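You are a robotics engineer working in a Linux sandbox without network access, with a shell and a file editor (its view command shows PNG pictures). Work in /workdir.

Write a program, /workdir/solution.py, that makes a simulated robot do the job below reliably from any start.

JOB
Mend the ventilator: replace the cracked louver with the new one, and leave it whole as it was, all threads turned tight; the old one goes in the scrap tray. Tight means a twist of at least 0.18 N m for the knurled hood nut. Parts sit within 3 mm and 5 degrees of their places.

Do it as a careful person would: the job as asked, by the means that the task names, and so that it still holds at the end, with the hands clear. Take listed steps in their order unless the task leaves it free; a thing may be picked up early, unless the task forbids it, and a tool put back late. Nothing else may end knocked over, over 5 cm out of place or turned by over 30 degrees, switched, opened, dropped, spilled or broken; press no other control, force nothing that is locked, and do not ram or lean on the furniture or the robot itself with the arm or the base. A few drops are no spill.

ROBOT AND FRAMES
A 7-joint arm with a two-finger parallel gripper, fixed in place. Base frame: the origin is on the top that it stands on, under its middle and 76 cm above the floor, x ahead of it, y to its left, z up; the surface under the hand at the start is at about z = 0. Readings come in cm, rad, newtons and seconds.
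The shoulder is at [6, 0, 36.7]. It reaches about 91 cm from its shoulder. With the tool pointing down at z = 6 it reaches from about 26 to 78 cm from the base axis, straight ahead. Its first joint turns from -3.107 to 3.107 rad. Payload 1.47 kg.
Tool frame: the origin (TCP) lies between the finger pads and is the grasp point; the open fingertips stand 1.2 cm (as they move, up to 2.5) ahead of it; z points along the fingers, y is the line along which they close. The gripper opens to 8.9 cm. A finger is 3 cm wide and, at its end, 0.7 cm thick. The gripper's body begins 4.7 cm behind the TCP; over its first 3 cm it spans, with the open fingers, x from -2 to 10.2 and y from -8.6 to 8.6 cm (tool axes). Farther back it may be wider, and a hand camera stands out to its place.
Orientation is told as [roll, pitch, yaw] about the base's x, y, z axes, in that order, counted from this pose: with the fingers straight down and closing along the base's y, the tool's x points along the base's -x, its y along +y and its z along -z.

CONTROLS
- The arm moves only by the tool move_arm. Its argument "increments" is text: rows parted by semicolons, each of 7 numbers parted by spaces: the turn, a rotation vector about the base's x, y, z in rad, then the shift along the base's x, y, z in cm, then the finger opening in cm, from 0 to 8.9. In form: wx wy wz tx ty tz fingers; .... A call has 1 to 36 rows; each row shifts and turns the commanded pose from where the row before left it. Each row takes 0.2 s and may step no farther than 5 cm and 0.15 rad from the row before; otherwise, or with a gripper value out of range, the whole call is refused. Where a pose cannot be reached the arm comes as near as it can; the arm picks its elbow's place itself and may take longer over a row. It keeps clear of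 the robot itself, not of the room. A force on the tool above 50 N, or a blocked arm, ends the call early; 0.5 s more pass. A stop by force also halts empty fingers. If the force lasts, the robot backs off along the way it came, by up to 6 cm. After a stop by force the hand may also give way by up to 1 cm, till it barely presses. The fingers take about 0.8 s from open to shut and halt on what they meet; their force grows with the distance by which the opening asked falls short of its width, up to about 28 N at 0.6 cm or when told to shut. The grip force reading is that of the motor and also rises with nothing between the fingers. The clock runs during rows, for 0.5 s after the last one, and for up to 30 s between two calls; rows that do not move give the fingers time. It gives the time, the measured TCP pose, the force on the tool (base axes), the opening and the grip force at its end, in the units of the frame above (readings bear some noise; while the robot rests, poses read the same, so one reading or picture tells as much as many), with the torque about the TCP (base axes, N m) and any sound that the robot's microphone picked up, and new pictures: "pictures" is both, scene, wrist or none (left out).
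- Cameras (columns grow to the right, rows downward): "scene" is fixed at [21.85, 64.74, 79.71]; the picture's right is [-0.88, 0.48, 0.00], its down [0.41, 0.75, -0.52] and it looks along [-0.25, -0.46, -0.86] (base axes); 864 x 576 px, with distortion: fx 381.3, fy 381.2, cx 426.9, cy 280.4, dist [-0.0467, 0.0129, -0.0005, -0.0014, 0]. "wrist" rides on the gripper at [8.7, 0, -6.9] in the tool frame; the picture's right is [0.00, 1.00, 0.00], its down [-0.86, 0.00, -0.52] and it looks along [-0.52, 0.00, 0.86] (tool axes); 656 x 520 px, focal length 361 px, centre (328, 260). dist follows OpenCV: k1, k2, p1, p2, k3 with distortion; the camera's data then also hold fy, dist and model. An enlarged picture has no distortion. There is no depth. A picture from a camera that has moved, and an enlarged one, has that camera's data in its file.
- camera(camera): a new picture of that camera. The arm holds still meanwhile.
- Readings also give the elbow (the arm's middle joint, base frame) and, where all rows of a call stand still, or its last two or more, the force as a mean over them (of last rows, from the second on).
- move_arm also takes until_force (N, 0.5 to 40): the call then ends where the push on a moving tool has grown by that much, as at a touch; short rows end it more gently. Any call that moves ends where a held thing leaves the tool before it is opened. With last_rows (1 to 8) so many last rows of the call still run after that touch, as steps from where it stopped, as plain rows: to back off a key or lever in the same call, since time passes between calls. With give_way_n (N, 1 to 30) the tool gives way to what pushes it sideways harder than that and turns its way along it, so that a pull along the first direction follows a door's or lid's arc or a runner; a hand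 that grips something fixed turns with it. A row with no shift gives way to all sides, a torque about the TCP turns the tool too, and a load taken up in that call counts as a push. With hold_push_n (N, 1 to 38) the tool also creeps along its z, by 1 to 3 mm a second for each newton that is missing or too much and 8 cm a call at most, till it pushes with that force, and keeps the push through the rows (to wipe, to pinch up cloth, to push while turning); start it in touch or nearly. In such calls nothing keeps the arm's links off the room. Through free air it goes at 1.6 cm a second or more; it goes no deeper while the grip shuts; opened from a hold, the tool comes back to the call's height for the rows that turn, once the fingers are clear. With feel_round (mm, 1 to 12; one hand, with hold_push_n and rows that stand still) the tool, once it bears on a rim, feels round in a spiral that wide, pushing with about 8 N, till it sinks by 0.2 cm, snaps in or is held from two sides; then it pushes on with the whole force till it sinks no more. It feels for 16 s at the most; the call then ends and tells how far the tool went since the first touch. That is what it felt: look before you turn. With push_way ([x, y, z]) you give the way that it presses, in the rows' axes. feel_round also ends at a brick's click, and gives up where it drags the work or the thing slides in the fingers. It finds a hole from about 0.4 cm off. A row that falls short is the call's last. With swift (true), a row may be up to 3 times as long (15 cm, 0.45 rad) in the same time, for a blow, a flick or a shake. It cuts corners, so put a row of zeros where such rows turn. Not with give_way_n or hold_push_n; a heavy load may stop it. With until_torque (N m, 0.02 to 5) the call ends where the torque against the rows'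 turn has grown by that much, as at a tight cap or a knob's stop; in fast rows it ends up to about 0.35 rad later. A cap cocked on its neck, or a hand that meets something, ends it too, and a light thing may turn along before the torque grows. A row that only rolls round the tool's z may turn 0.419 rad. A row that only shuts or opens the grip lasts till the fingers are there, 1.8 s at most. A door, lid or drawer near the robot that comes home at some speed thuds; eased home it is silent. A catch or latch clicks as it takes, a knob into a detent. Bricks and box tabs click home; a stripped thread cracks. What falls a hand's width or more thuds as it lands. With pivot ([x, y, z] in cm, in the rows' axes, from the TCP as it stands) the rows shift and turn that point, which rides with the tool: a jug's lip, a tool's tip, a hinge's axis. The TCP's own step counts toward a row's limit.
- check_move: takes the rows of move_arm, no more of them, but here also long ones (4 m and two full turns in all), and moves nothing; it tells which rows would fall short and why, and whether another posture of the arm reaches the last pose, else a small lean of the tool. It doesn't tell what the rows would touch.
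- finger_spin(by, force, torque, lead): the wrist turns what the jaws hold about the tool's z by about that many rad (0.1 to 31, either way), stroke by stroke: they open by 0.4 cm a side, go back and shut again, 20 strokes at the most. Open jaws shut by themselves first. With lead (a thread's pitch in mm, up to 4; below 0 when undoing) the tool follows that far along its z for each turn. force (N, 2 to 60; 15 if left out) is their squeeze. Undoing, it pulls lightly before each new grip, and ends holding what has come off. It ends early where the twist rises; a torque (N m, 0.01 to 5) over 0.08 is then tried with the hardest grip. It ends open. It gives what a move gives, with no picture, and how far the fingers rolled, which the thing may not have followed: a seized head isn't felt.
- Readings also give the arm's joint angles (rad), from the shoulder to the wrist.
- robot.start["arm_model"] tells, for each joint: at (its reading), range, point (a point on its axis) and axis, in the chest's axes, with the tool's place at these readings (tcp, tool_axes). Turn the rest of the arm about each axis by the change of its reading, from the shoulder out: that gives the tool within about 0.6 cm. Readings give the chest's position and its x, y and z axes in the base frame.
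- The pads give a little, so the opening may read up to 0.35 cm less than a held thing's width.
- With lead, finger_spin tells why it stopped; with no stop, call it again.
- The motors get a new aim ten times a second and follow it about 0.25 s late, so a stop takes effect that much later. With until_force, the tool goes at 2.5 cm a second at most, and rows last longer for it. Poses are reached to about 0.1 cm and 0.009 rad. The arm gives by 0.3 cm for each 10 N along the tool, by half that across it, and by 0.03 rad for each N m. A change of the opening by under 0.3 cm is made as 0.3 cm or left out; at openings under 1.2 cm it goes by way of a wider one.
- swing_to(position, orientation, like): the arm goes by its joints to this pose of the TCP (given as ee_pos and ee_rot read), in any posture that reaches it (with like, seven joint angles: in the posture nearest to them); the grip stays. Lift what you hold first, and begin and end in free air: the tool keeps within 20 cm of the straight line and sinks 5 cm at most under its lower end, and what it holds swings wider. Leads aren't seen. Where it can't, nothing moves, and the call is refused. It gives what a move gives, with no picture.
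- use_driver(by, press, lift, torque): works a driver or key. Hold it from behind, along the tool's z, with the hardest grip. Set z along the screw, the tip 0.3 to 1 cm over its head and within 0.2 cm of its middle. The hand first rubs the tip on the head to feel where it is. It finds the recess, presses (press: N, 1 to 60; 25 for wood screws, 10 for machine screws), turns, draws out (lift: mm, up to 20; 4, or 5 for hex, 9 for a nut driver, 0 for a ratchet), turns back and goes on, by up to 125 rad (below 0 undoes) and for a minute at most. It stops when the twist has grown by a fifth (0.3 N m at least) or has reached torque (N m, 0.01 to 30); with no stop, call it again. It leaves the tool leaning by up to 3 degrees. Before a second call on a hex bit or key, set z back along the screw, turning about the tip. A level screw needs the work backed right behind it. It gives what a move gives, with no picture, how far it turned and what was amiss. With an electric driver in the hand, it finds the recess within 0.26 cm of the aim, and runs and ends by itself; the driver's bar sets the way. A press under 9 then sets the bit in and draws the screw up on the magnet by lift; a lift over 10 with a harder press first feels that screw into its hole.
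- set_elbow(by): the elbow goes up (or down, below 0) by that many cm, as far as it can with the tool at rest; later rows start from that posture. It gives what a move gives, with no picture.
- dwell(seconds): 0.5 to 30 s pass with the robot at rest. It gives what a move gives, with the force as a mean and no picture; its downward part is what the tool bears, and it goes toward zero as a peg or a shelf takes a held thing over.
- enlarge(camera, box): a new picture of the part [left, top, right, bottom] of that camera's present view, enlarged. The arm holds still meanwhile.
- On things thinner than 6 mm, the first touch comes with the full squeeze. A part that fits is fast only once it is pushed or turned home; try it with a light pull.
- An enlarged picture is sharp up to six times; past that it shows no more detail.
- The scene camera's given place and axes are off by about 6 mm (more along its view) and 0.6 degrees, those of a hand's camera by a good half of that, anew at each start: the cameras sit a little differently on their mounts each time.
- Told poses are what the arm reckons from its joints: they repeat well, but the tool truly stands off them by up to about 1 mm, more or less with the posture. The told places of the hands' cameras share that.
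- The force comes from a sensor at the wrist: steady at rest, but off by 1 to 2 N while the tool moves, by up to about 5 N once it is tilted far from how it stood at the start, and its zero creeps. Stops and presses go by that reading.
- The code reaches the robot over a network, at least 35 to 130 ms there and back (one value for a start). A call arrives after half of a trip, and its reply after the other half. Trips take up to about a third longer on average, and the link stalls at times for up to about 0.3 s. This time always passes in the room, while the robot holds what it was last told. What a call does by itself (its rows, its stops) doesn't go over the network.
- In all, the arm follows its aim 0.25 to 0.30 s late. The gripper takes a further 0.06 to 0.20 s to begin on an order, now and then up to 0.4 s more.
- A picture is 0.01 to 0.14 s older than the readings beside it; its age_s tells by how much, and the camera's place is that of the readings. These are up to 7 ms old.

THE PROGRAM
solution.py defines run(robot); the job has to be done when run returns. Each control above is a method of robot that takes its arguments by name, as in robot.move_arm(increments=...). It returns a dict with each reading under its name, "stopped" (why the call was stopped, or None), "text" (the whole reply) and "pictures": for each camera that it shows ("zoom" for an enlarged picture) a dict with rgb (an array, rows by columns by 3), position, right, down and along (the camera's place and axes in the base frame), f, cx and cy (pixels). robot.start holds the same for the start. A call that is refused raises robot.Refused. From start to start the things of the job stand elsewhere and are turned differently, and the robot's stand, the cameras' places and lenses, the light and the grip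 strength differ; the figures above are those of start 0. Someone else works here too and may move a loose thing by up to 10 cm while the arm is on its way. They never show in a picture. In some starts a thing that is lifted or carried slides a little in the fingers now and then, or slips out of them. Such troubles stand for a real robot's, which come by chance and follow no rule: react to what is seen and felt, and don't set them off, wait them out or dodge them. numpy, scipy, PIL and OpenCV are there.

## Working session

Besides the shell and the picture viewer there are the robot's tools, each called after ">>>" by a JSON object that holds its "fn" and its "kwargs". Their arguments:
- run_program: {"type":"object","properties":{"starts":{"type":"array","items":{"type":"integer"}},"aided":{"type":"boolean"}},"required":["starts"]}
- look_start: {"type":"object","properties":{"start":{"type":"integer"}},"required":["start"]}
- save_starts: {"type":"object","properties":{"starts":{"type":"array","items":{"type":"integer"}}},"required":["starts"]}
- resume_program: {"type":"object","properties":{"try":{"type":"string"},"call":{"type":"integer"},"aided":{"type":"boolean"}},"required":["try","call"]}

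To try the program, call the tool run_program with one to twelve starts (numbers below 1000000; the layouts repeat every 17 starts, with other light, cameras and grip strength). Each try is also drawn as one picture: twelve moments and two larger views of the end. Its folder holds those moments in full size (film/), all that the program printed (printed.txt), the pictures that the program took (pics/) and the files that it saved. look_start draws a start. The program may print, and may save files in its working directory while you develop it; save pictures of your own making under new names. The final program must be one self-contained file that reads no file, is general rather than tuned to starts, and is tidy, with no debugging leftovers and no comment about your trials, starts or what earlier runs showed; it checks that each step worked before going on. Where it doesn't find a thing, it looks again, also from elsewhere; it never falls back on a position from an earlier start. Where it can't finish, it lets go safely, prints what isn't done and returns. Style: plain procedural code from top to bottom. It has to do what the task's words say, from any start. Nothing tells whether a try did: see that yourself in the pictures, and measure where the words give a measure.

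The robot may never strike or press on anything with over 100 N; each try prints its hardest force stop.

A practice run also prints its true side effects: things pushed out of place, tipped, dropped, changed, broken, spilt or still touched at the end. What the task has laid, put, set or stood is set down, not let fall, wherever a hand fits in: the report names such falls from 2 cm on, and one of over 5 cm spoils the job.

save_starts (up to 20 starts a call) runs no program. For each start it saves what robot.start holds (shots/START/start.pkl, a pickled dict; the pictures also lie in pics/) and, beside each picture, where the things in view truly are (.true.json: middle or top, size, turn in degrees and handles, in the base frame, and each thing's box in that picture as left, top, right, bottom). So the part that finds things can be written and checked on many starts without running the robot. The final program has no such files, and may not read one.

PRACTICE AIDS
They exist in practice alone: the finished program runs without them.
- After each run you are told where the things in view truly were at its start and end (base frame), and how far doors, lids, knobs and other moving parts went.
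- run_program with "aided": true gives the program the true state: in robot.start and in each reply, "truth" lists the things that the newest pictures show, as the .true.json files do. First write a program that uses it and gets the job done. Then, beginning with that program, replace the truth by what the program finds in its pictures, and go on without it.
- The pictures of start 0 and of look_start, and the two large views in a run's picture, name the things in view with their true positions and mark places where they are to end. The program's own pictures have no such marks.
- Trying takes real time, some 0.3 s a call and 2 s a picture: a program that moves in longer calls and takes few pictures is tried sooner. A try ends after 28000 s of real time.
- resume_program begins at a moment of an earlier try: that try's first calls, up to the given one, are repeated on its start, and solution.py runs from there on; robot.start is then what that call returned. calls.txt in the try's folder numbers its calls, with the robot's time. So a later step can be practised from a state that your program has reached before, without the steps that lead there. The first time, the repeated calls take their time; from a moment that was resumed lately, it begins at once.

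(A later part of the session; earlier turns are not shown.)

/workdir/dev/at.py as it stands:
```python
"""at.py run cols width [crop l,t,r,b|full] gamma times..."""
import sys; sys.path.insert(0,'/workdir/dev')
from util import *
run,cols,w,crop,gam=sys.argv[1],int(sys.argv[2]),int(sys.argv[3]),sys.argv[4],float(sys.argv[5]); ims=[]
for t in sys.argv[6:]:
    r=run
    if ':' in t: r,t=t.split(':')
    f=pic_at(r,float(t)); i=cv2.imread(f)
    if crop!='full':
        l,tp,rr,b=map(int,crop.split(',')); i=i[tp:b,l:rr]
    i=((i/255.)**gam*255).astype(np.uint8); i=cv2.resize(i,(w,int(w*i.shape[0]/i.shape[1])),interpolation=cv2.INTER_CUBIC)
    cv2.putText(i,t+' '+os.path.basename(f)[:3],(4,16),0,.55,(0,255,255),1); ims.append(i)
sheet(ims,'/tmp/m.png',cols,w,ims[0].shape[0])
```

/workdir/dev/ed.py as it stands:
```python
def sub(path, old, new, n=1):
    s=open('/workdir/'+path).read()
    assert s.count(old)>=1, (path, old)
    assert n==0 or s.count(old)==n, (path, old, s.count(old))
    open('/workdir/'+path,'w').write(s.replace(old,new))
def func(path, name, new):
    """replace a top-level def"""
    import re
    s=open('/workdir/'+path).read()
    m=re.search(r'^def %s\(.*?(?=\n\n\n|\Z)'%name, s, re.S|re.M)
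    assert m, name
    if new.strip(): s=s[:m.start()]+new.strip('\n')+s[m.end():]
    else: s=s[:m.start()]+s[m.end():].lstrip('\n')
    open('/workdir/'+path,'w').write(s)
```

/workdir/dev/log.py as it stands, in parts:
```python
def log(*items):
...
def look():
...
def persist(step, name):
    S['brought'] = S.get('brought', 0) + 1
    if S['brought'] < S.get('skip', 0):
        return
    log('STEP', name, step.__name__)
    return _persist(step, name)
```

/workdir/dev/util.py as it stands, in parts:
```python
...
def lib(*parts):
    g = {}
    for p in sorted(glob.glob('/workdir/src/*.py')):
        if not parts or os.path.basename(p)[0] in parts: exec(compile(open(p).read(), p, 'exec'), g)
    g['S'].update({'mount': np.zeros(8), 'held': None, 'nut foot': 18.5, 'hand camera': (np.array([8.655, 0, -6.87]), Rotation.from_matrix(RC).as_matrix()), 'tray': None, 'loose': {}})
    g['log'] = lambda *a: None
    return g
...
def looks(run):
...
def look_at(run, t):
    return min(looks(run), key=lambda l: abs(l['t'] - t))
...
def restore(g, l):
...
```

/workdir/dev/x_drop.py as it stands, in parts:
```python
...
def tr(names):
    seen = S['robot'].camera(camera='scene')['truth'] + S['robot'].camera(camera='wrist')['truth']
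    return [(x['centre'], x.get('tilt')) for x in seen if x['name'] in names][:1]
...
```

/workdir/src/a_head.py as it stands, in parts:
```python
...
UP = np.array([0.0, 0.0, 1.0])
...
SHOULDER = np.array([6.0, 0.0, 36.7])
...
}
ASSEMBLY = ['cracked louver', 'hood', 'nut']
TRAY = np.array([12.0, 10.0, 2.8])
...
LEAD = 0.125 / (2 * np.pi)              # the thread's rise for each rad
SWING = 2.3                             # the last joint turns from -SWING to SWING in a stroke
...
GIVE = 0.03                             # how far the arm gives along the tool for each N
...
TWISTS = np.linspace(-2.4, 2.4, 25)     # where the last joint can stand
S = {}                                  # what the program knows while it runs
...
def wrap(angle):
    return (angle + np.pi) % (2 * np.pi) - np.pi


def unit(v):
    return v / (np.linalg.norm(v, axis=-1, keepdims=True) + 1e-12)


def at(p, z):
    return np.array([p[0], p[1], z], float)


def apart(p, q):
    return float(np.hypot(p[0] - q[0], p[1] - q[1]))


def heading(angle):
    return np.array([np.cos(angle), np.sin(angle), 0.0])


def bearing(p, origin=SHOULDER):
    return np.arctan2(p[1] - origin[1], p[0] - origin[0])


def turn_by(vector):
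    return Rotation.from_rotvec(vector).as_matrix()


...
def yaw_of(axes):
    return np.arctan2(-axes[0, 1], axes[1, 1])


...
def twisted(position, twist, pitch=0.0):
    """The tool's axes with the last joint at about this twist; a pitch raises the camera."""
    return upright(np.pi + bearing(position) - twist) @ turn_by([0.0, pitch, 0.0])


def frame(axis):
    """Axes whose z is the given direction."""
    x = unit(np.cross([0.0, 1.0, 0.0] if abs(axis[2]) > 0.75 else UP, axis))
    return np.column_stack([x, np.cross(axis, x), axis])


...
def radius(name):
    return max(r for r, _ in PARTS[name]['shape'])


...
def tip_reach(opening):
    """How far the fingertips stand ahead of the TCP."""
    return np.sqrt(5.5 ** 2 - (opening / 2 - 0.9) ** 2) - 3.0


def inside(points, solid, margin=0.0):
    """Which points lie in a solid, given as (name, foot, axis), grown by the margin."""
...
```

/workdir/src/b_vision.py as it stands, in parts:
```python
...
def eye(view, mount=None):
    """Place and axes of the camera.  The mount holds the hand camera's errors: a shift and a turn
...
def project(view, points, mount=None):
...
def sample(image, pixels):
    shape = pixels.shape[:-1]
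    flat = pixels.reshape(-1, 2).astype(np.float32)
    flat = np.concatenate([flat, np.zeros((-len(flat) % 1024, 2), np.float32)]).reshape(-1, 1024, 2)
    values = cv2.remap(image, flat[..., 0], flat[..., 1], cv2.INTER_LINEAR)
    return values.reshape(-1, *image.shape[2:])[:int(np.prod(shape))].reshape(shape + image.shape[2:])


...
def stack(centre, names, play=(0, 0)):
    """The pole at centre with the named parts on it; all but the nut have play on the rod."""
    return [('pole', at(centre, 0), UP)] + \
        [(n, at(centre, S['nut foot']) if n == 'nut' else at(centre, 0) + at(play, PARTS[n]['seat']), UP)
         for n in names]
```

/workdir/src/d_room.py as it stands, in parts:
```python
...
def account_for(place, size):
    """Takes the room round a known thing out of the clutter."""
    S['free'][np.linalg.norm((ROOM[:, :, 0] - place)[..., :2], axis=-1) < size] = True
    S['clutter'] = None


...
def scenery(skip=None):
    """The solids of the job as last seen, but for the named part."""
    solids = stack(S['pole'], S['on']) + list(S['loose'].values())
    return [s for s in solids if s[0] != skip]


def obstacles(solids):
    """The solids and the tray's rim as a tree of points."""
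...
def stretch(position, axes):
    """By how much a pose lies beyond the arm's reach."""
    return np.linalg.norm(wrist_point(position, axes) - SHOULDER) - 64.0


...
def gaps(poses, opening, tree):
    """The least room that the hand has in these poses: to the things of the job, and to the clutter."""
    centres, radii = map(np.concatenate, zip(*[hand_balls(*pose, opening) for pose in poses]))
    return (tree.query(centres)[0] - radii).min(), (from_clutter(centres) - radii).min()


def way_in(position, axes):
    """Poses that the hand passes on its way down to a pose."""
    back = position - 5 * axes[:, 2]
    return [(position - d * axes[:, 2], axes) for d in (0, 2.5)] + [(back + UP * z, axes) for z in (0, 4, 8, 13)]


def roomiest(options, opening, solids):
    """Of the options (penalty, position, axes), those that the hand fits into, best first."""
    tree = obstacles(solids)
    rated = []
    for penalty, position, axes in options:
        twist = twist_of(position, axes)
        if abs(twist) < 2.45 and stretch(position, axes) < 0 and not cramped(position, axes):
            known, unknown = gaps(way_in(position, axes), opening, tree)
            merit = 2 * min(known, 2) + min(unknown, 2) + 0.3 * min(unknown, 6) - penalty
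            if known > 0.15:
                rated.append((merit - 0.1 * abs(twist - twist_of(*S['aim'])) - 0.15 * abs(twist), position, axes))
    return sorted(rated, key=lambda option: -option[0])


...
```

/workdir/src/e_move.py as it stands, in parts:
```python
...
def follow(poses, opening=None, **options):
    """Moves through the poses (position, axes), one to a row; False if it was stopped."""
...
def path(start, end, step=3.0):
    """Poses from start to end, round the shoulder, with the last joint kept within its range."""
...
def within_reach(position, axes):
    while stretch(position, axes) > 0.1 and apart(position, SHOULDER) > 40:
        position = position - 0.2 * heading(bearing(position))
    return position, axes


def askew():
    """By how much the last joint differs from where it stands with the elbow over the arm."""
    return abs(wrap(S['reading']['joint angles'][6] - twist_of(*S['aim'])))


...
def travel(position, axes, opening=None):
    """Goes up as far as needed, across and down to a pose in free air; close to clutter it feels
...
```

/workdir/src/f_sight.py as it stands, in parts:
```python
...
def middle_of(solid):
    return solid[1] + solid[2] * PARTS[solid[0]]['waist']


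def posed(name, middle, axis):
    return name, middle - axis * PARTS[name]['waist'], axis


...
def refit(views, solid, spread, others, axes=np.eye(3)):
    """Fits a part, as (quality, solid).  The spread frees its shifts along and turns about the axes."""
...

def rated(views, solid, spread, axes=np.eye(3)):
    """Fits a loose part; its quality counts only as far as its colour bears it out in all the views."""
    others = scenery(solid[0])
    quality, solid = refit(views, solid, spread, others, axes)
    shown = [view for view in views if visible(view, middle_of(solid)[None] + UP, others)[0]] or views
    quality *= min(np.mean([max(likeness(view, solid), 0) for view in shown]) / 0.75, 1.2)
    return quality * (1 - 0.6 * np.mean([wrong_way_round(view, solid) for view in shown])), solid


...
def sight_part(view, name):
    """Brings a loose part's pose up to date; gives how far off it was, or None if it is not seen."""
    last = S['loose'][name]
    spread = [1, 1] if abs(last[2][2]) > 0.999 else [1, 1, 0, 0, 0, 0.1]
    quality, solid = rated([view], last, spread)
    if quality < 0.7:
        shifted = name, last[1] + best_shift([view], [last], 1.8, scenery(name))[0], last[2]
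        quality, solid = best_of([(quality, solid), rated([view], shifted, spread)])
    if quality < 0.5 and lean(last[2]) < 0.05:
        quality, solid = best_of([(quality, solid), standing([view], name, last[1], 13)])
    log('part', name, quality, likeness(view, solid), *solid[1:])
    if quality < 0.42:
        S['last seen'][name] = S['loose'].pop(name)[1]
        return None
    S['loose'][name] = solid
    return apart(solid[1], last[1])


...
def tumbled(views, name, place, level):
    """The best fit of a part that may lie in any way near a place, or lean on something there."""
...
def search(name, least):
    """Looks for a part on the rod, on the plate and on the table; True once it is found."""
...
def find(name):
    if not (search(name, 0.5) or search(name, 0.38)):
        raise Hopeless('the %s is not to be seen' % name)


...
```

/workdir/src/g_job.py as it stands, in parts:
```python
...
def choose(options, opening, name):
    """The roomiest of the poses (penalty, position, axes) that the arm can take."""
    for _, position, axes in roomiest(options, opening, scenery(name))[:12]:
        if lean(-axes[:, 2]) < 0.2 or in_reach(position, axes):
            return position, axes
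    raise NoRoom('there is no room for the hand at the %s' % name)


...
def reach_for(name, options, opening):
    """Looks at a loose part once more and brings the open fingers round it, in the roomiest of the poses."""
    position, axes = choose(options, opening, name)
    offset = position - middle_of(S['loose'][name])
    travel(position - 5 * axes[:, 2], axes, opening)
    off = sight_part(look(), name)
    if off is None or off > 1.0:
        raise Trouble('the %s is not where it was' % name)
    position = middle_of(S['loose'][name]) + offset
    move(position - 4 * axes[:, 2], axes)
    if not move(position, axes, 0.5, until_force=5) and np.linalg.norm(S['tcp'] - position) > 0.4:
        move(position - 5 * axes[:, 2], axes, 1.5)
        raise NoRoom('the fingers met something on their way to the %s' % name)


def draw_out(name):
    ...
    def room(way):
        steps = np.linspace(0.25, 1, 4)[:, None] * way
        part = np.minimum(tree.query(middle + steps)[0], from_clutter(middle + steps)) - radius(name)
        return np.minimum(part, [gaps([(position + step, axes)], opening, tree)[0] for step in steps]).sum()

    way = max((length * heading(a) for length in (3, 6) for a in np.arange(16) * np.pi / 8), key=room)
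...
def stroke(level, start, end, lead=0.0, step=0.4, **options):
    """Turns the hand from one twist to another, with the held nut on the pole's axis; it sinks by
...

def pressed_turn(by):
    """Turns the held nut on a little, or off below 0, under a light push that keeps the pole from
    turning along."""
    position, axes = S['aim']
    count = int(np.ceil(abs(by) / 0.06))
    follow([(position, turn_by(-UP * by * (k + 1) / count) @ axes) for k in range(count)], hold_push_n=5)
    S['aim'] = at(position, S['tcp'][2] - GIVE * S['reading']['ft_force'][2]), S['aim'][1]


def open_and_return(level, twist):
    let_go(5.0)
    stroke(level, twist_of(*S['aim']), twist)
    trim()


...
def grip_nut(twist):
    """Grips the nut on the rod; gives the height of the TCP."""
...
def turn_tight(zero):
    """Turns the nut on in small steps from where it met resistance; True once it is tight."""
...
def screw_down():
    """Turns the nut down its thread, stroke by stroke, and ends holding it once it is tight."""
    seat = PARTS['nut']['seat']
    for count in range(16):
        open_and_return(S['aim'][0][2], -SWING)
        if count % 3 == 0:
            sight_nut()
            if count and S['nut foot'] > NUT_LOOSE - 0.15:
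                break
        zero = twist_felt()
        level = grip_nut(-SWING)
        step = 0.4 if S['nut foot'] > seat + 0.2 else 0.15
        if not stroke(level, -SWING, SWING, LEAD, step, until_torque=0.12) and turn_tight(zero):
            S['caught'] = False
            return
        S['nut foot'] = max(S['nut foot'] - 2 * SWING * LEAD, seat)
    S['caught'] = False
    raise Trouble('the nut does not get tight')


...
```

```bash
cd /workdir && cp -r src /tmp/src_040 && python3 - <<'E'
import sys; sys.path.insert(0,'dev')
from ed import *
func('src/g_job.py','pressed_turn','''
def pressed_turn(by, step=0.06, **options):
    """Turns the held nut on, or off below 0, under a light push that keeps the pole from turning along."""
    position, axes = S['aim']
    count = int(np.ceil(abs(by) / step))
    poses = [(position, turn_by(-UP * by * (k + 1) / count) @ axes) for k in range(count)]
    if not follow(poses, hold_push_n=5, **options):
        return False
    S['aim'] = at(position, S['tcp'][2] - GIVE * S['reading']['ft_force'][2]), S['aim'][1]
    return True
''')
sub('src/g_job.py','''        level = grip_nut(-SWING)
        step = 0.4 if S['nut foot'] > seat + 0.2 else 0.15
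        if not stroke(level, -SWING, SWING, LEAD, step, until_torque=0.12) and turn_tight(zero):
''','''        grip_nut(-SWING)
        step = 0.4 if S['nut foot'] > seat + 0.2 else 0.15
        if not pressed_turn(2 * SWING, step, until_torque=0.12) and turn_tight(zero):
''')
sub('src/g_job.py','''        open_and_return(S['aim'][0][2], -SWING)
        if count % 3 == 0:''','''        log('stroke', askew(), S['reading']['ft_force'], S['tcp'][2], S['nut foot'])
        open_and_return(S['aim'][0][2], -SWING)
        if count % 3 == 0:''')
sub('src/g_job.py','''    position, axes = choose(options, opening, name)
    offset = position''','''    tree = obstacles(scenery(name))
    position, axes = choose([o for o in options if not pinches(*o[1:], opening, tree)], opening, name)
    offset = position''')
sub('src/d_room.py','''def way_in(''','''def pinches(position, axes, opening, tree):
    """Whether fingers that shut in this pose would catch one of the obstacles."""
    between = np.meshgrid([-1, 0, 1], np.linspace(-0.5, 0.5, 17) * opening, tip_reach(opening) - np.arange(0.6, 3))
    return tree.query(position + np.stack(between, -1) @ axes.T)[0].min() < 0.55


def way_in(''')
sub('src/g_job.py','''        return np.minimum(part, [gaps([(position + step, axes)], opening, tree)[0] for step in steps]).sum()
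''','''        hand = [gaps([(position + step, axes)], opening, tree)[0] for step in steps]
        return np.minimum(np.minimum(part, hand), 3).sum() - 0.3 * abs(apart(middle + way, SHOULDER) - 46)
''')
sub('src/d_room.py',"- SHOULDER) - 64.0","- SHOULDER) - 64.1")
sub('src/d_room.py',"stretch(position, axes) < 0 and","stretch(position, axes) <= 0 and")
sub('src/e_move.py',"stretch(position, axes) > 0.1 and","stretch(position, axes) > 0 and")
sub('src/f_sight.py',"search(name, 0.38)","search(name, 0.44)")
E
python3 dev/resume.py 035_start125 195
```

```text
/workdir/runs/035_start125/ck_0195.pkl [(80, 193.7), (81, 195.4)]
```

>>> {"fn": "resume_program", "kwargs": {"try": "035_start125", "call": 81}}

```text
start 125: the program ran to its end; ended at 694 s after 235 calls; force stops 0; side effects: none; picture: runs/041_start125/film.png
truly, at the start (base frame, cm): cover pole middle [48.2, 26.2, 9.9], turned -139.0 degrees; louver middle [32.4, 35.8, 1.7], turned 49.0 degrees; rain hood middle [48.2, 26.2, 16.9], turned -139.0 degrees; knurled hood nut middle [48.2, 26.2, 19.7], turned -139.0 degrees; cracked louver middle [48.2, 26.2, 14.2], turned -139.0 degrees; scrap tray top [58.3, 38.5, 0.4], turned -135.0 degrees; cover pole leaflet middle [35.9, -7.4, 13.3], turned -121.0 degrees
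truly, at the end (base frame, cm): cover pole middle [48.2, 26.2, 9.9], turned -139.0 degrees; rain hood middle [48.2, 26.1, 16.9], turned -139.0 degrees; knurled hood nut middle [48.2, 26.2, 19.7], turned 177.0 degrees; cracked louver middle [58.2, 38.6, 2.1], turned -176.0 degrees; scrap tray top [58.4, 38.5, 0.4], turned -135.0 degrees; scrap tray middle [58.4, 38.5, 1.4], turned -135.0 degrees
Trying again: there is no room for the hand at the nut
Trying again: the new louver left the fingers
The ventilator is mended.
```

```bash
cd /workdir && grep -v bore runs/041_start125/log.txt | cut -c1-200 | grep -v 'held?' | grep -v '  free'
```

```text
195 STEP nut set_aside
212 spots [[0.83 56.50 45.00 0.00] [0.48 34.00 70.00 0.00] [0.25 42.50 25.50 0.00] [0.20 53.00 29.00 0.00] [0.10 44.50 31.00 0.00] [0.15 44.50 22.00 0.00] [0.04 50.00 32.00 0.00] [0.10 53.50 25.00 0.0
224 tumbled nut [[0.87 56.60 45.80 1.70 -0.65 0.76 0.00] [0.48 56.60 45.90 1.70 0.49 -0.87 0.00] [0.47 56.60 45.80 1.70 0.81 -0.58 0.00] [0.47 56.50 45.90 1.70 -0.88 0.47 0.00] [0.34 56.60 45.80 1.70 
228 part nut 0.87 0.91 [57.46 44.79 1.66] [-0.63 0.77 0.00]
232 draw out nut [-0.32 0.39 1.45] [-0.77 -0.63 -0.00] [0.00 -0.00 -1.00] [-5.54 2.30 0.00]
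249 tumbled nut [[0.76 50.60 47.80 1.70 -0.58 0.81 0.00] [0.43 50.50 47.90 1.70 0.71 -0.03 0.71] [0.41 50.50 47.90 1.70 0.07 0.70 0.71] [0.41 50.70 47.80 1.70 0.81 -0.59 0.00] [0.39 50.60 47.80 1.70 -
249 TROUBLE there is no room for the hand at the nut [51.01 48.12 11.05] 8.88 
259 part nut 0.75 0.87 [51.58 46.46 1.66] [-0.57 0.82 0.00]
267 held nut 0.79 [-0.94 0.00 1.54] [0.96 0.00 -0.27]
273 park [46.00 48.00 0.00] True
278 set down nut 0.69
282 part nut 0.02 0.04 [53.76 40.29 0.00] [0.00 0.00 1.00]
290 tumbled nut [[0.94 46.00 47.90 1.40 0.00 0.00 1.00] [0.52 46.10 47.90 1.70 0.65 -0.29 0.71] [0.51 46.10 47.90 1.70 0.70 -0.13 0.71] [0.49 46.10 47.90 1.70 0.19 0.68 0.71] [0.49 46.10 47.90 1.70 0.
295 part nut 0.78 0.83 [46.01 47.87 0.00] [0.00 0.00 1.00]
303 held nut 0.72 [-0.02 0.00 2.81] [-0.00 0.00 -1.00]
306 park [42.00 44.00 0.00] True
312 set down nut 0.02
316 part nut 0.79 0.87 [42.01 44.00 0.00] [0.00 0.00 1.00]
316 STEP hood set_aside
320 pole [48.13 26.22 -0.03 0.02] 0.89
330 held hood 0.75 [-0.04 -0.00 4.29] [0.00 0.00 -1.00]
335 park [30.00 22.00 0.00] True
340 set down hood 0.04
345 part hood 0.97 0.99 [29.99 22.03 0.00] [0.00 0.00 1.00]
345 STEP cracked louver discard
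349 pole [48.14 26.22 -0.07 0.01] 0.91
362 held cracked louver 0.73 [0.03 0.00 2.92] [0.00 -0.00 -1.00]
365 tray [58.26 38.48 0.00] 0.79 0.98
369 tray [58.17 38.61 0.00] 0.78 0.99
374 set down cracked louver 0.80
378 part cracked louver 0.96 0.98 [58.13 38.58 0.40] [0.00 0.00 1.00]
378 STEP new louver install
384 part new louver 0.97 0.99 [32.32 35.87 0.00] [0.00 0.00 1.00]
392 held new louver 0.81 [0.07 0.00 2.94] [0.00 -0.00 -1.00]
394 SOUND heard: thud
394 TROUBLE the new louver left the fingers [32.32 35.93 23.39] 0.00 stopped in row 6: the held thing left the tool; the commanded pose is now the measured one
413 spots [[0.98 33.00 33.00 0.00] [0.81 29.50 24.00 0.00] [0.59 39.00 13.50 0.00] [0.48 31.50 20.50 0.00] [0.58 33.50 4.00 0.00] [0.38 33.50 24.00 0.00] [0.40 27.50 20.50 0.00] [0.58 51.00 6.50 0.00]
427 tumbled new louver [[0.88 32.60 33.30 2.70 0.14 -0.99 0.00] [0.85 32.60 33.30 2.70 -0.14 0.99 0.00] [0.27 33.30 32.00 2.70 0.48 -0.88 0.00] [0.26 32.40 33.00 1.70 0.00 0.00 1.00] [0.22 33.50 32.00
438 part new louver 0.98 0.97 [32.43 35.02 2.70] [0.12 -0.99 0.00]
446 held new louver 0.68 [-1.50 0.00 1.95] [0.90 0.00 -0.43]
457 park [20.00 34.00 0.00] True
462 set down new louver -0.01
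466 part new louver 0.88 1.00 [20.27 34.01 0.00] [0.00 0.00 1.00]
478 part new louver 0.98 0.99 [20.22 33.93 0.00] [0.00 0.00 1.00]
486 held new louver 0.72 [0.05 -0.00 2.94] [-0.00 -0.00 -1.00]
493 held new louver 0.79 [0.05 -0.00 3.00] [-0.00 -0.00 -1.00]
493 pole [48.12 26.17 0.00 0.00] 0.79
502 find rod new louver [0.00 0.00] -0.00
507 pole [48.15 26.17 0.04 0.04] 0.87
507 on rod new louver 0.99 0.99 12.42
507 STEP hood install
512 part hood 0.96 0.99 [30.01 22.00 0.00] [0.00 0.00 1.00]
520 held hood 0.80 [-0.02 -0.00 4.38] [-0.01 0.00 -1.00]
526 held hood 0.74 [-0.02 -0.00 4.38] [-0.01 0.00 -1.00]
526 pole [48.14 26.17 0.05 0.04] 0.91
534 find rod hood [0.00 0.00] -0.03
538 pole [48.12 26.15 0.06 -0.03] 0.90
538 on rod hood 0.91 0.94 15.25
538 STEP nut fasten
544 part nut 0.87 0.86 [42.01 43.97 0.00] [0.00 0.00 1.00]
552 held nut 0.64 [-0.03 0.00 2.81] [-0.00 0.00 -1.00]
559 held nut 0.63 [-0.03 -0.00 2.78] [-0.00 -0.00 -1.00]
559 pole [48.14 26.16 -0.00 -0.02] 0.89
564 find rod nut [0.00 0.00] 0.02
575 pull 0.00 [-0.80 -1.10 -1.10] True
576 stroke 0.46 [-2.70 -2.60 0.90] 21.91 19.19
582 pole [48.09 26.14 0.03 -0.03] 0.70
582 on rod nut 0.64 0.94 19.07
589 stroke 0.60 [-2.30 -0.50 5.20] 21.75 18.98
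600 stroke 0.66 [-2.20 -0.30 4.00] 21.68 18.88
612 stroke 0.68 [-1.50 2.00 3.30] 21.65 18.79
618 pole [48.11 26.16 0.02 -0.04] 0.83
618 on rod nut 0.66 0.96 18.79
626 stroke 0.70 [-2.10 0.50 3.30] 21.52 18.70
641 stroke 0.71 [-1.90 0.80 4.60] 21.37 18.61
658 stroke 0.71 [-4.30 2.60 6.40] 21.32 18.52
664 pole [48.13 26.14 0.02 -0.06] 0.82
664 on rod nut 0.62 0.97 18.53
674 stroke 0.71 [-3.00 1.70 4.30] 21.20 18.50
686 tight 0.23 -1.19 21.31 [-2.70 -0.30 4.90] 3.35 28.20
686 tight 0.28 -1.14 21.31 [-2.60 -0.50 4.90] 3.35 27.20
687 tight 0.33 -1.09 21.31 [-1.30 -0.50 4.30] 3.35 27.90
688 tight 0.38 -1.04 21.31 [-1.80 -0.10 4.70] 3.35 27.50
692 pole [48.15 26.16 0.04 -0.05] 0.77
692 on rod nut 0.68 0.97 18.38
```

```bash
cd /workdir && python3 dev/at.py 041_start125 3 430 180,60,480,330 1.3 420 426 438 446 466 384
```

```text
(no output)
```

View /tmp/m.png

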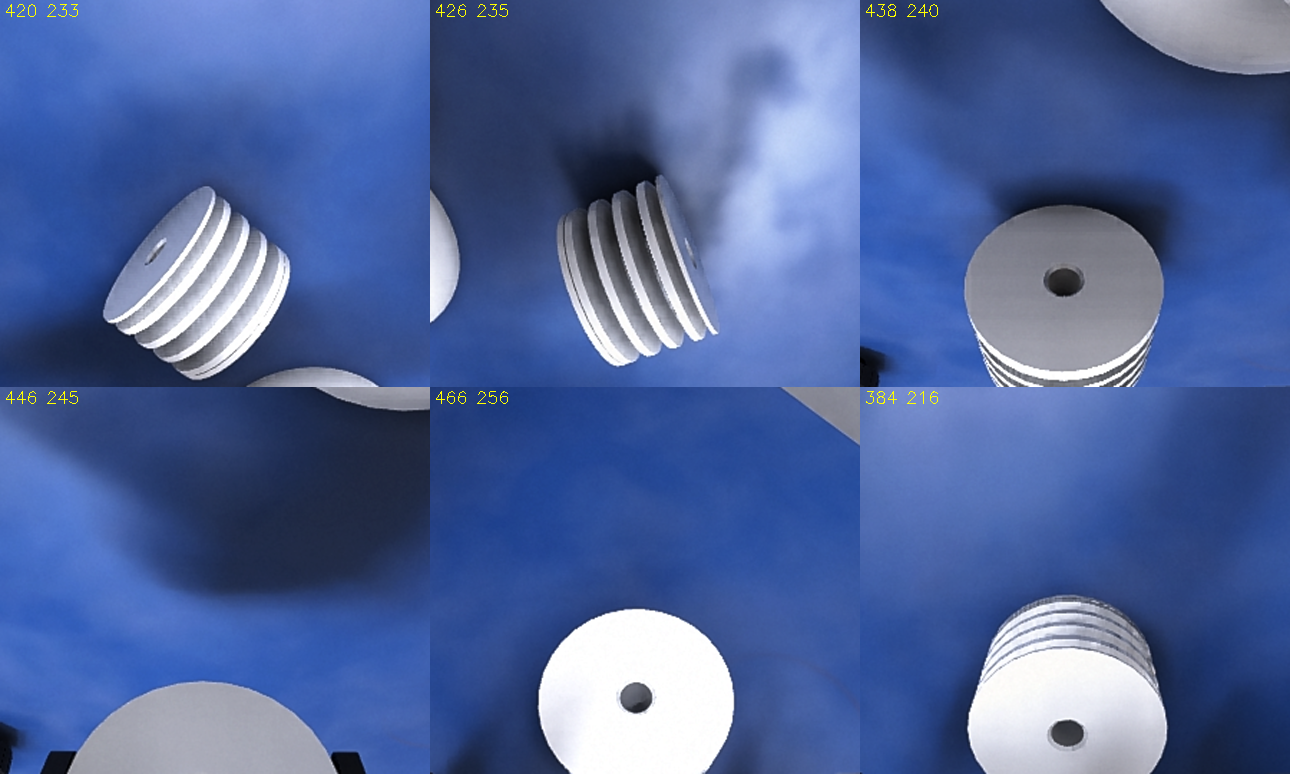

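```bash
cd /workdir && cat dev/util.py | head -80; cat dev/t_find.py | head -60
```

```text
import json, cv2, numpy as np, glob, os
def load(path):
    j = json.load(open(path.replace('.png', '.json')))
    c = {k: (np.array(v, float) if isinstance(v, list) else v) for k, v in j.items()}
    c['rgb'] = cv2.imread(path)[..., ::-1].copy()
    return c
def truth(s, name):
    for c in ['scene', 'wrist']:
        for t in json.load(open(f'/workdir/shots/{s % 17}/pics/000_{c}.true.json'))['things']:
            if t['name'] == name: return t
from scipy.spatial.transform import Rotation
def lib(*parts):
    g = {}
    for p in sorted(glob.glob('/workdir/src/*.py')):
        if not parts or os.path.basename(p)[0] in parts: exec(compile(open(p).read(), p, 'exec'), g)
    g['S'].update({'mount': np.zeros(8), 'held': None, 'nut foot': 18.5, 'hand camera': (np.array([8.655, 0, -6.87]), Rotation.from_matrix(RC).as_matrix()), 'tray': None, 'loose': {}})
    g['log'] = lambda *a: None
    return g
RC = np.array([[0, 1, 0], [-0.8556, 0, -0.5177], [-0.5177, 0, 0.8556]]).T
def view(g, path, opening=8.88, wrist=None):
    c = load(path)
    wrist = ('dist' not in c and c['rgb'].shape[1] == 656) if wrist is None else wrist
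    A = np.column_stack([c['right'], c['down'], c['along']]); R = A @ RC.T
    rd = dict(ee_pos=c['position'] - R @ [8.66, 0, -6.9], ee_rot=Rotation.from_matrix(R @ np.diag([-1., 1, -1])).as_euler('xyz'), opening=opening)
    return view_of(g, dict(rd, pictures={'wrist' if wrist else 'scene': c}), 'wrist' if wrist else 'scene')
def view_of(g, r, cam='wrist'):
    g['note'](r); return g['make_view'](cam)
def draw(g, v, solids, others=(), scale=2, crop=True):
    im = cv2.resize(v['rgb'][..., ::-1].astype(np.uint8), None, fx=scale, fy=scale, interpolation=cv2.INTER_CUBIC); allp = []
    for k, s in enumerate(solids):
        p, n, o = g['edges_of'](v, s, solids[:k] + solids[k + 1:] + list(others))
        px = g['project'](v, s[1] + p @ g['frame'](s[2]).T); allp += list(px)
        for q, f in zip(px, o): cv2.circle(im, tuple(np.round((q + .5) * scale - .5).astype(int)), 1, (0, 255, 0) if f else (0, 0, 255), -1)
    if crop and allp:
        a = np.array(allp) * scale; lo = np.maximum(a.min(0) - 25, 0).astype(int); hi = (a.max(0) + 25).astype(int)
        im = im[lo[1]:hi[1], lo[0]:hi[0]]
    return im
def sheet(ims, path, cols=4, w=480, h=480):
    out = []
    for i in ims:
        s = min(w / i.shape[1], h / i.shape[0]); i = cv2.resize(i, None, fx=s, fy=s, interpolation=cv2.INTER_AREA if s < 1 else cv2.INTER_LINEAR)
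        c = np.zeros((h, w, 3), np.uint8); c[:min(h, i.shape[0]), :min(w, i.shape[1])] = i[:h, :w]; out.append(c)
    while len(out) % cols: out.append(out[0] * 0)
    cv2.imwrite(path, np.vstack([np.hstack(out[i:i + cols]) for i in range(0, len(out), cols)]))
import functools
@functools.cache
def looks(run):
    L = [json.loads(l) for l in open(f'/workdir/runs/{run}/looks.txt')]
    fs = [f for f in sorted(glob.glob(f'/workdir/runs/{run}/pics/*_wrist.png'), key=lambda f: int(os.path.basename(f).split('_')[0])) if not f.endswith('000_wrist.png')]
    J = [json.load(open(f.replace('.png', '.json'))) for f in fs]; k = 0
    for l in L:
        R = Rotation.from_euler('xyz', l['ee_rot']).as_matrix() @ np.diag([-1., 1, -1]); p = l['ee_pos'] + R @ l['cam'][0]
        while k < len(J) and np.linalg.norm(p - J[k]['position']) > 0.6: k += 1
        if k >= len(J): break
        l['file'] = fs[k]; k += 1
    return [l for l in L if 'file' in l]
def look_at(run, t):
    return min(looks(run), key=lambda l: abs(l['t'] - t))
def pic_at(run, t):
    return look_at(run, t)['file']
def restore(g, l):
    S = g['S']; A = np.array
    S.update(mount=A(l['mount']), held=l['held'], pole=A(l['pole']), on=list(l['on']), tray=(A(l['tray'][0]), l['tray'][1]) if l['tray'] else None,
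             loose={k: (k, A(s[0]), A(s[1])) for k, s in l['loose'].items()}, reading=dict(l, clock=l['t']), tcp=A(l['ee_pos']),
             tool=Rotation.from_euler('xyz', l['ee_rot']).as_matrix() @ g['DOWN'])
    S.setdefault('last seen', {}); S['nut foot'] = l.get('nut', 18.5)
    S.setdefault('bare', np.ones(g['FLOOR'].shape[:2], bool)); S.setdefault('free', np.zeros(g['ROOM'].shape[:3], bool))
    if l['held']: S['in hand'] = tuple(map(A, l['hand']))
    S['hand camera'] = tuple(map(A, l['cam']))
    return view_of(g, dict(l, clock=l['t'], pictures={'wrist': load(l['file'])}))
"""re-rates every logged examine"""
import sys; sys.path.insert(0,'/workdir/dev')
from util import *
import re,pickle,gzip
from multiprocessing import Pool
np.set_printoptions(suppress=True,precision=2,linewidth=200)
g=lib(); S=g['S']; globals().update({k:v for k,v in g.items() if not k.startswith('__')})
def cases():
    for run in sys.argv[1:]:
        lines=open(f'/workdir/runs/{run}/log.txt').read().split('\n')
        for line in lines:
            m=re.match(r'(\d+) tumbled (.*?) \[\[(\S+) (\S+) (\S+) (\S+) ',line)
            if m: yield run,int(m[1]),m[2],float(m[3]),np.array([float(m[4]),float(m[5]),0]),PLATE*(float(m[6])>12)
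def setup(c):
    run,t,name,old,place,level=c
    L=[l for l in looks(run) if t-9<l['t']<t+0.6 and apart(l['ee_pos'],place)<9 and l['ee_pos'][2]<36+level][-2:]
    cks=sorted(glob.glob(f'/workdir/runs/{run}/ck_*.pkl')); ck=([f for f in cks if int(f[-8:-4])<=t] or cks)[-1]
    S.update(pickle.load(gzip.open(ck))); S['clutter']=None
    views=[restore(g,l) for l in L]; S['loose'].pop(name,None)
    return L,views
def one(c):
    run,t,name,old,place,level=c
    L,views=setup(c)
    if not views: return None
    q,s=tumbled(views,name,place,level)
    if s is None: return None
    ground=[]
    for v in views:
        body=fill_hull(np.zeros(v['rgb'].shape[:2],np.uint8),project(v,surface(s)))
        band=(cv2.dilate(body,np.ones((31,31),np.uint8))-cv2.dilate(body,np.ones((7,7),np.uint8)))*past_fingers(v)
        ground.append((np.maximum(v['colours']['table'],v['colours']['red'])*band).sum()/(band.sum()+20))
    d=np.linalg.norm((FLOOR-middle_of(s))[...,:2],axis=-1)
    text='%s %4d %s old %.2f new %.2f like %s ground %s bare %.2f z %s mid %s ax %s'%(run,t,name[:4],old,q,np.array([likeness(v,s) for v in views]),np.array(ground),S['bare'][d<radius(name)+2].mean(),[round(l['ee_pos'][2]) for l in L],middle_of(s).round(1),s[2])
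    im=draw(g,views[0],[s],scenery(name),2); cv2.putText(im,'%s %d %.2f'%(run[9:],t,q),(2,14),0,.45,(0,255,255))
    return q,text,im
if __name__=='__main__':
    R=sorted([r for r in Pool(os.cpu_count()).map(one,list(cases())) if r],key=lambda r:-r[0])
    for q,text,im in R:
        if q>0.2: print(text)
    sheet([r[2] for r in R if r[0]>0.3][-60:],'/tmp/m.png',10,170,170)
```

```bash
cd /workdir && cat > dev/t_rim.py <<'E'
import sys; sys.path.insert(0,'/workdir/dev')
from util import *
np.set_printoptions(suppress=True,precision=2,linewidth=200)
g=lib(); S=g['S']; globals().update({k:v for k,v in g.items() if not k.startswith('__')})
def unwrap(v,s):
    name,foot,axis=s; A=frame(axis); c=(eye(v)[0]-foot)@A; a0=np.arctan2(c[1],c[0])
    a=a0+np.linspace(-0.9,0.9,90); z=np.arange(-0.3,3.7,0.02)[::-1]
    P=np.stack([2.7*np.cos(a)[None]+0*z[:,None],2.7*np.sin(a)[None]+0*z[:,None],z[:,None]+0*a[None]],-1)
    raw=np.asarray(S['reading']['pictures']['wrist']['rgb'],np.float32)
    return sample(raw,project(v,foot+P@A.T)), np.degrees(np.arctan2(c[2]-1.7,np.hypot(*c[:2])-2.7))
ims=[]
for run,t,s in [('041_start125',384,None),('041_start125',420,1),('041_start125',426,1),('041_start125',438,1),('041_start125',466,None),('041_start125',478,None),('037_start125',629,None)]:
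    l=look_at(run,t); v=restore(g,l)
    sol=S['loose'].get('new louver') if s is None else ('new louver',np.array([32.43,35.02,2.7]),unit(np.array([0.12,-0.99,0])))
    q,sol=refit([v],sol,[1,1] if s is None else [1,1,0,0,0,0.1],[])
    u,el=unwrap(v,sol); print(t,q,el)
    im=cv2.resize(((u[...,::-1]/255)**2*255).astype(np.uint8),None,fx=2,fy=2.5); cv2.putText(im,'%d %.0f'%(t,el),(2,14),0,.5,(0,255,255)); ims.append(im)
cv2.imwrite('/tmp/m.png',np.hstack(ims))
E
python3 dev/t_rim.py
```

```text
384 0.8099173307418823 64.92032886831922
420 0.8373983502388 -21.55632000369058
426 0.7879346609115601 -13.58793504566057
438 0.8264462947845459 68.99144849052566
466 0.7368420958518982 83.52825668160797
478 0.8181818127632141 64.62203829010842
629 0.8429751992225647 64.58254406191422
```

View /tmp/m.png

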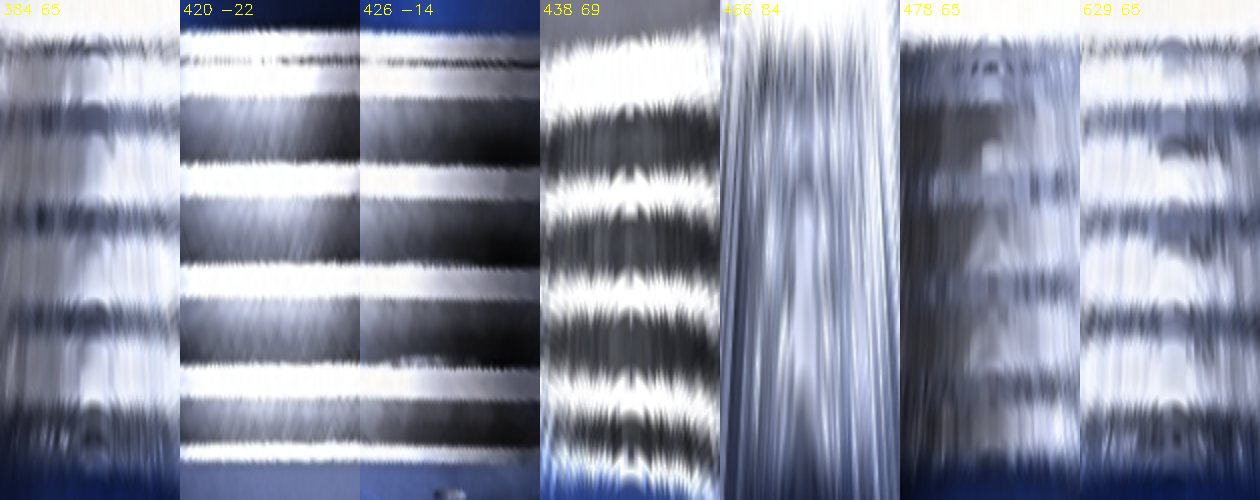

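```bash
cd /workdir && python3 - <<'E'
import sys; sys.path.insert(0,'dev')
from ed import *
sub('src/f_sight.py','''def rated(views''','''def slat_edges(views, solid):
    """How clearly the pictures show the lower edges of a louver's slats where this pose has them."""
    name, foot, axis = solid
    axes, total = frame(axis), 0.0
    for view in views:
        front = bearing((eye(view)[0] - foot) @ axes, np.zeros(2))
        rims = [radius(name) * heading(front + a) + z * UP for z in SLATS for a in np.linspace(-0.8, 0.8, 30)]
        below, above = (sample(view['rgb'], project(view, foot + rims @ axes.T + d * axis)) for d in (-0.07, 0.07))
        total += np.abs(above - below).mean()
    return total


def right_way_round(views, solid):
    """A louver's outline is the same both ways round, but its slats are not.  One that stands is
    taken to be upside down only where they show it clearly."""
    name, _, axis = solid
    flipped = posed(name, middle_of(solid), -axis)
    return flipped if slat_edges(views, flipped) > (1 + 0.25 * axis[2]) * slat_edges(views, solid) else solid


def rated(views''')
sub('src/a_head.py','''ASSEMBLY =''','''SLATS = [1.0, 1.81, 2.62]
ASSEMBLY =''')
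sub('src/f_sight.py','''        S['loose'][name] = solid
        account_for(solid[1], radius(name) + 3)''','''        S['loose'][name] = right_way_round(views, solid) if name == 'new louver' else solid
        account_for(solid[1], radius(name) + 3)''')
E
cat > dev/t_rim2.py <<'E'
import sys; sys.path.insert(0,'/workdir/dev')
from util import *
import re
np.set_printoptions(suppress=True,precision=2,linewidth=200)
g=lib(); S=g['S']; globals().update({k:v for k,v in g.items() if not k.startswith('__')})
for d in sorted(glob.glob('/workdir/runs/0[2-4]*')):
    run=os.path.basename(d)
    try: lines=open(d+'/log.txt').read().split('\n'); looks(run)
    except Exception as e: continue
    for line in lines:
        m=re.match(r'(\d+) part (new louver) (\S+) \S+ \[(.*?)\] \[(.*?)\]',line)
        cs=[]
        if m and float(m[3])>0.6: cs=[([look_at(run,int(m[1]))],(m[2],np.array(m[4].split(),float),unit(np.array(m[5].split(),float))))]
        m2=re.match(r'(\d+) tumbled (.*louver) \[\[(.*?)\]',line)
        if m2:
            x=np.array(m2[3].split(),float); t=int(m2[1])
            if x[0]>0.5: cs=[([l for l in looks(run) if t-9<l['t']<t+0.6 and apart(l['ee_pos'],x[1:3])<9][-2:],posed(m2[2],x[1:4],unit(x[4:])))]
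        for L,s in cs:
            try: V=[restore(g,l) for l in L]
            except Exception: continue
            if not V: continue
            q,s=refit(V,s,[1,1] if s[2][2]>0.99 else [1,1,0,0,0,0.1],[])
            a,b=slat_edges(V,s),slat_edges(V,posed(s[0],middle_of(s),-s[2]))
            print('%.2f'%(b/a),run,line[:22],'%.2f'%q,len(V),s[2],'%.1f %.1f'%(a,b))
E
python3 dev/t_rim2.py | sort -n | awk '{print}' > /tmp/o.txt; wc -l /tmp/o.txt; head -12 /tmp/o.txt; echo; tail -32 /tmp/o.txt
```

```text
131 /tmp/o.txt
0.20 035_start131 310 part new louver 0. 0.95 1 [0. 0. 1.] 16.6 3.3
0.21 032_start123 236 part new louver 0. 0.86 1 [0. 0. 1.] 31.7 6.8
0.22 041_start125 384 part new louver 0. 0.83 1 [0. 0. 1.] 26.2 5.9
0.23 032_start118 260 part new louver 0. 0.77 1 [0. 0. 1.] 26.3 6.0
0.26 032_start124 261 part new louver 0. 0.60 1 [0. 0. 1.] 7.3 1.9
0.29 032_start119 261 part new louver 0. 0.81 1 [0. 0. 1.] 27.7 8.0
0.30 035_start133 246 part new louver 0. 0.80 1 [0. 0. 1.] 21.6 6.5
0.37 035_start132 241 part new louver 0. 0.72 1 [0. 0. 1.] 18.8 7.0
0.43 035_start127 242 part new louver 0. 0.67 1 [0. 0. 1.] 13.1 5.6
0.49 032_start120 240 part new louver 0. 0.80 1 [0. 0. 1.] 20.0 9.8
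0.49 035_start122 269 part new louver 0. 0.81 1 [0. 0. 1.] 21.7 10.5
0.52 035_start128 241 part new louver 0. 0.86 1 [0. 0. 1.] 19.6 10.3

1.15 035_start129 542 part new louver 0. 0.84 1 [0. 0. 1.] 11.3 13.0
1.15 035_start129 915 part new louver 0. 0.81 1 [0. 0. 1.] 10.7 12.4
1.16 035_start129 753 part new louver 0. 0.85 1 [0. 0. 1.] 10.1 11.7
1.17 035_start129 635 part new louver 0. 0.87 1 [0. 0. 1.] 9.3 10.9
1.17 035_start129 799 part new louver 0. 0.81 1 [0. 0. 1.] 10.5 12.3
1.17 035_start129 825 part new louver 0. 0.81 1 [0. 0. 1.] 10.9 12.8
1.19 035_start129 1102 part new louver 0 0.81 1 [0. 0. 1.] 11.3 13.5
1.19 035_start129 287 part new louver 0. 0.81 1 [0. 0. 1.] 10.3 12.2
1.19 035_start129 893 part new louver 0. 0.84 1 [0. 0. 1.] 10.6 12.6
1.20 035_start129 964 part new louver 0. 0.82 1 [0. 0. 1.] 9.2 11.0
1.21 035_start129 660 part new louver 0. 0.85 1 [0. 0. 1.] 9.8 11.8
1.22 035_start129 1332 part new louver 0 0.74 1 [0. 0. 1.] 10.6 12.9
1.23 035_start129 1032 part new louver 0 0.85 1 [0. 0. 1.] 10.0 12.3
1.23 035_start129 940 part new louver 0. 0.82 1 [0. 0. 1.] 10.4 12.7
1.24 035_start129 1289 part new louver 0 0.67 1 [0. 0. 1.] 10.1 12.5
1.25 035_start129 1148 part new louver 0 0.88 1 [0. 0. 1.] 10.6 13.2
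1.25 035_start129 776 part new louver 0. 0.84 1 [0. 0. 1.] 9.1 11.4
1.26 035_start129 474 part new louver 0. 0.85 1 [0. 0. 1.] 10.5 13.3
1.26 035_start129 707 part new louver 0. 0.77 1 [0. 0. 1.] 9.4 11.8
1.28 035_start122 244 part new louver 0. 0.87 1 [0. 0. 1.] 15.4 19.8
1.32 035_start129 1057 part new louver 0 0.85 1 [0. 0. 1.] 9.5 12.6
1.32 035_start129 593 part new louver 0. 0.83 1 [0. 0. 1.] 8.8 11.7
1.36 035_start129 499 part new louver 0. 0.79 1 [0. 0. 1.] 9.1 12.5
1.37 035_start131 313 part new louver 0. 0.88 1 [0. 0. 1.] 15.7 21.5
1.38 035_start129 870 part new louver 0. 0.84 1 [0. 0. 1.] 9.3 12.8
1.53 032_start122 246 part new louver 0. 0.87 1 [0. 0. 1.] 12.8 19.6
1.66 041_start125 438 part new louver 0. 0.83 1 [ 0.12 -0.99  0.  ] 21.9 36.3
1.79 035_start131 240 part new louver 0. 0.72 1 [0. 0. 1.] 7.6 13.5
1.80 032_start122 266 part new louver 0. 0.85 1 [0. 0. 1.] 12.1 21.8
1.85 035_start122 263 part new louver 0. 0.85 1 [0. 0. 1.] 11.7 21.7
1.96 041_start125 478 part new louver 0. 0.83 1 [0. 0. 1.] 5.6 10.9
4.17 041_start125 427 tumbled new louver 0.76 2 [ 0.14 -0.99  0.  ] 44.2 184.1
```

```bash
cd /workdir && python3 - <<'E'
import sys; sys.path.insert(0,'dev')
from ed import *
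func('src/f_sight.py','right_way_round','')
func('src/f_sight.py','examine','''
def close_views(name, place, level, back=0.0):
    """Views of a place from two sides, from over it or from that far back."""
    options = []
    for z in np.array([11, 17, 24, 32]) - 0.4 * back:
        for twist in TWISTS[::2]:
            axes = twisted(place, twist)
            position, axes = within_reach(at(place, level + z) + back * axes[:, 0], axes)
            line = np.linspace(at(place, level + 2.5), position + axes @ S['hand camera'][0], 80)
            hidden = any(inside(line, solid, 1.0).any() for solid in scenery(name))
            options.append((0.2 * z + 4 * hidden, position, axes))
    poses = [pose for _, *pose in roomiest(options, 8.9, scenery(name))]
    views = []
    for pose in poses[:1] + [p for p in poses if abs(wrap(yaw_of(p[1]) - yaw_of(poses[0][1]))) > 1.1][:1]:
        travel(*pose, 8.9)
        views.append(look())
    return views


def right_way_round(views, solid, level):
    """A louver's outline is the same both ways round, but its slats are not.  One that stands is
    looked at from its side, and taken to be upside down only where they show it clearly."""
    name, foot, axis = solid
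    if axis[2] > 0.7:
        views = close_views(name, foot, level, 7.0)
        solid = refit(views, solid, [0.3, 0.3], scenery(name))[1]
    flipped = posed(name, middle_of(solid), -axis)
    log('slats', slat_edges(views, solid), slat_edges(views, flipped), axis)
    return flipped if slat_edges(views, flipped) > (1 + 0.4 * axis[2]) * slat_edges(views, solid) else solid


def examine(name, place, level, least=0.5):
    """Looks closely at what lies at a place, and keeps it if it fits the part."""
    views = close_views(name, place, level)
    quality, solid = tumbled(views, name, place, level) if views else (0.0, None)
    if quality > least:
        S['loose'][name] = solid
        account_for(solid[1], radius(name) + 3)
        if name == 'new louver':
            S['loose'][name] = right_way_round(views, solid, level)
    return quality > least
''')
E
cat > /tmp/x.py <<'E'
def experiment():
    name = 'new louver'
    for k in range(2):
        print('upright', examine(name, S['loose'][name][1], 0.0), S['loose'][name], tr(('louver',)))
    S['loose'][name] = posed(name, middle_of(S['loose'][name]), -UP)
    global right_way_round
    real = right_way_round
    def fake(views, solid, level):
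        s = real(views, solid, level)
        return posed(name, middle_of(s), -s[2])
    right_way_round = fake
    persist(set_aside, name)
    right_way_round = real
    print('flipped', S['loose'][name], tr(('louver',)), S['reading']['clock'])
    S['last seen'][name] = S['loose'].pop(name)[1]
    persist(set_aside, name)
    print('righted', S['loose'][name], tr(('louver',)), S['reading']['clock'])
E
python3 dev/build.py dev/log.py dev/x_drop.py /tmp/x.py
```

```text
(no output)
```

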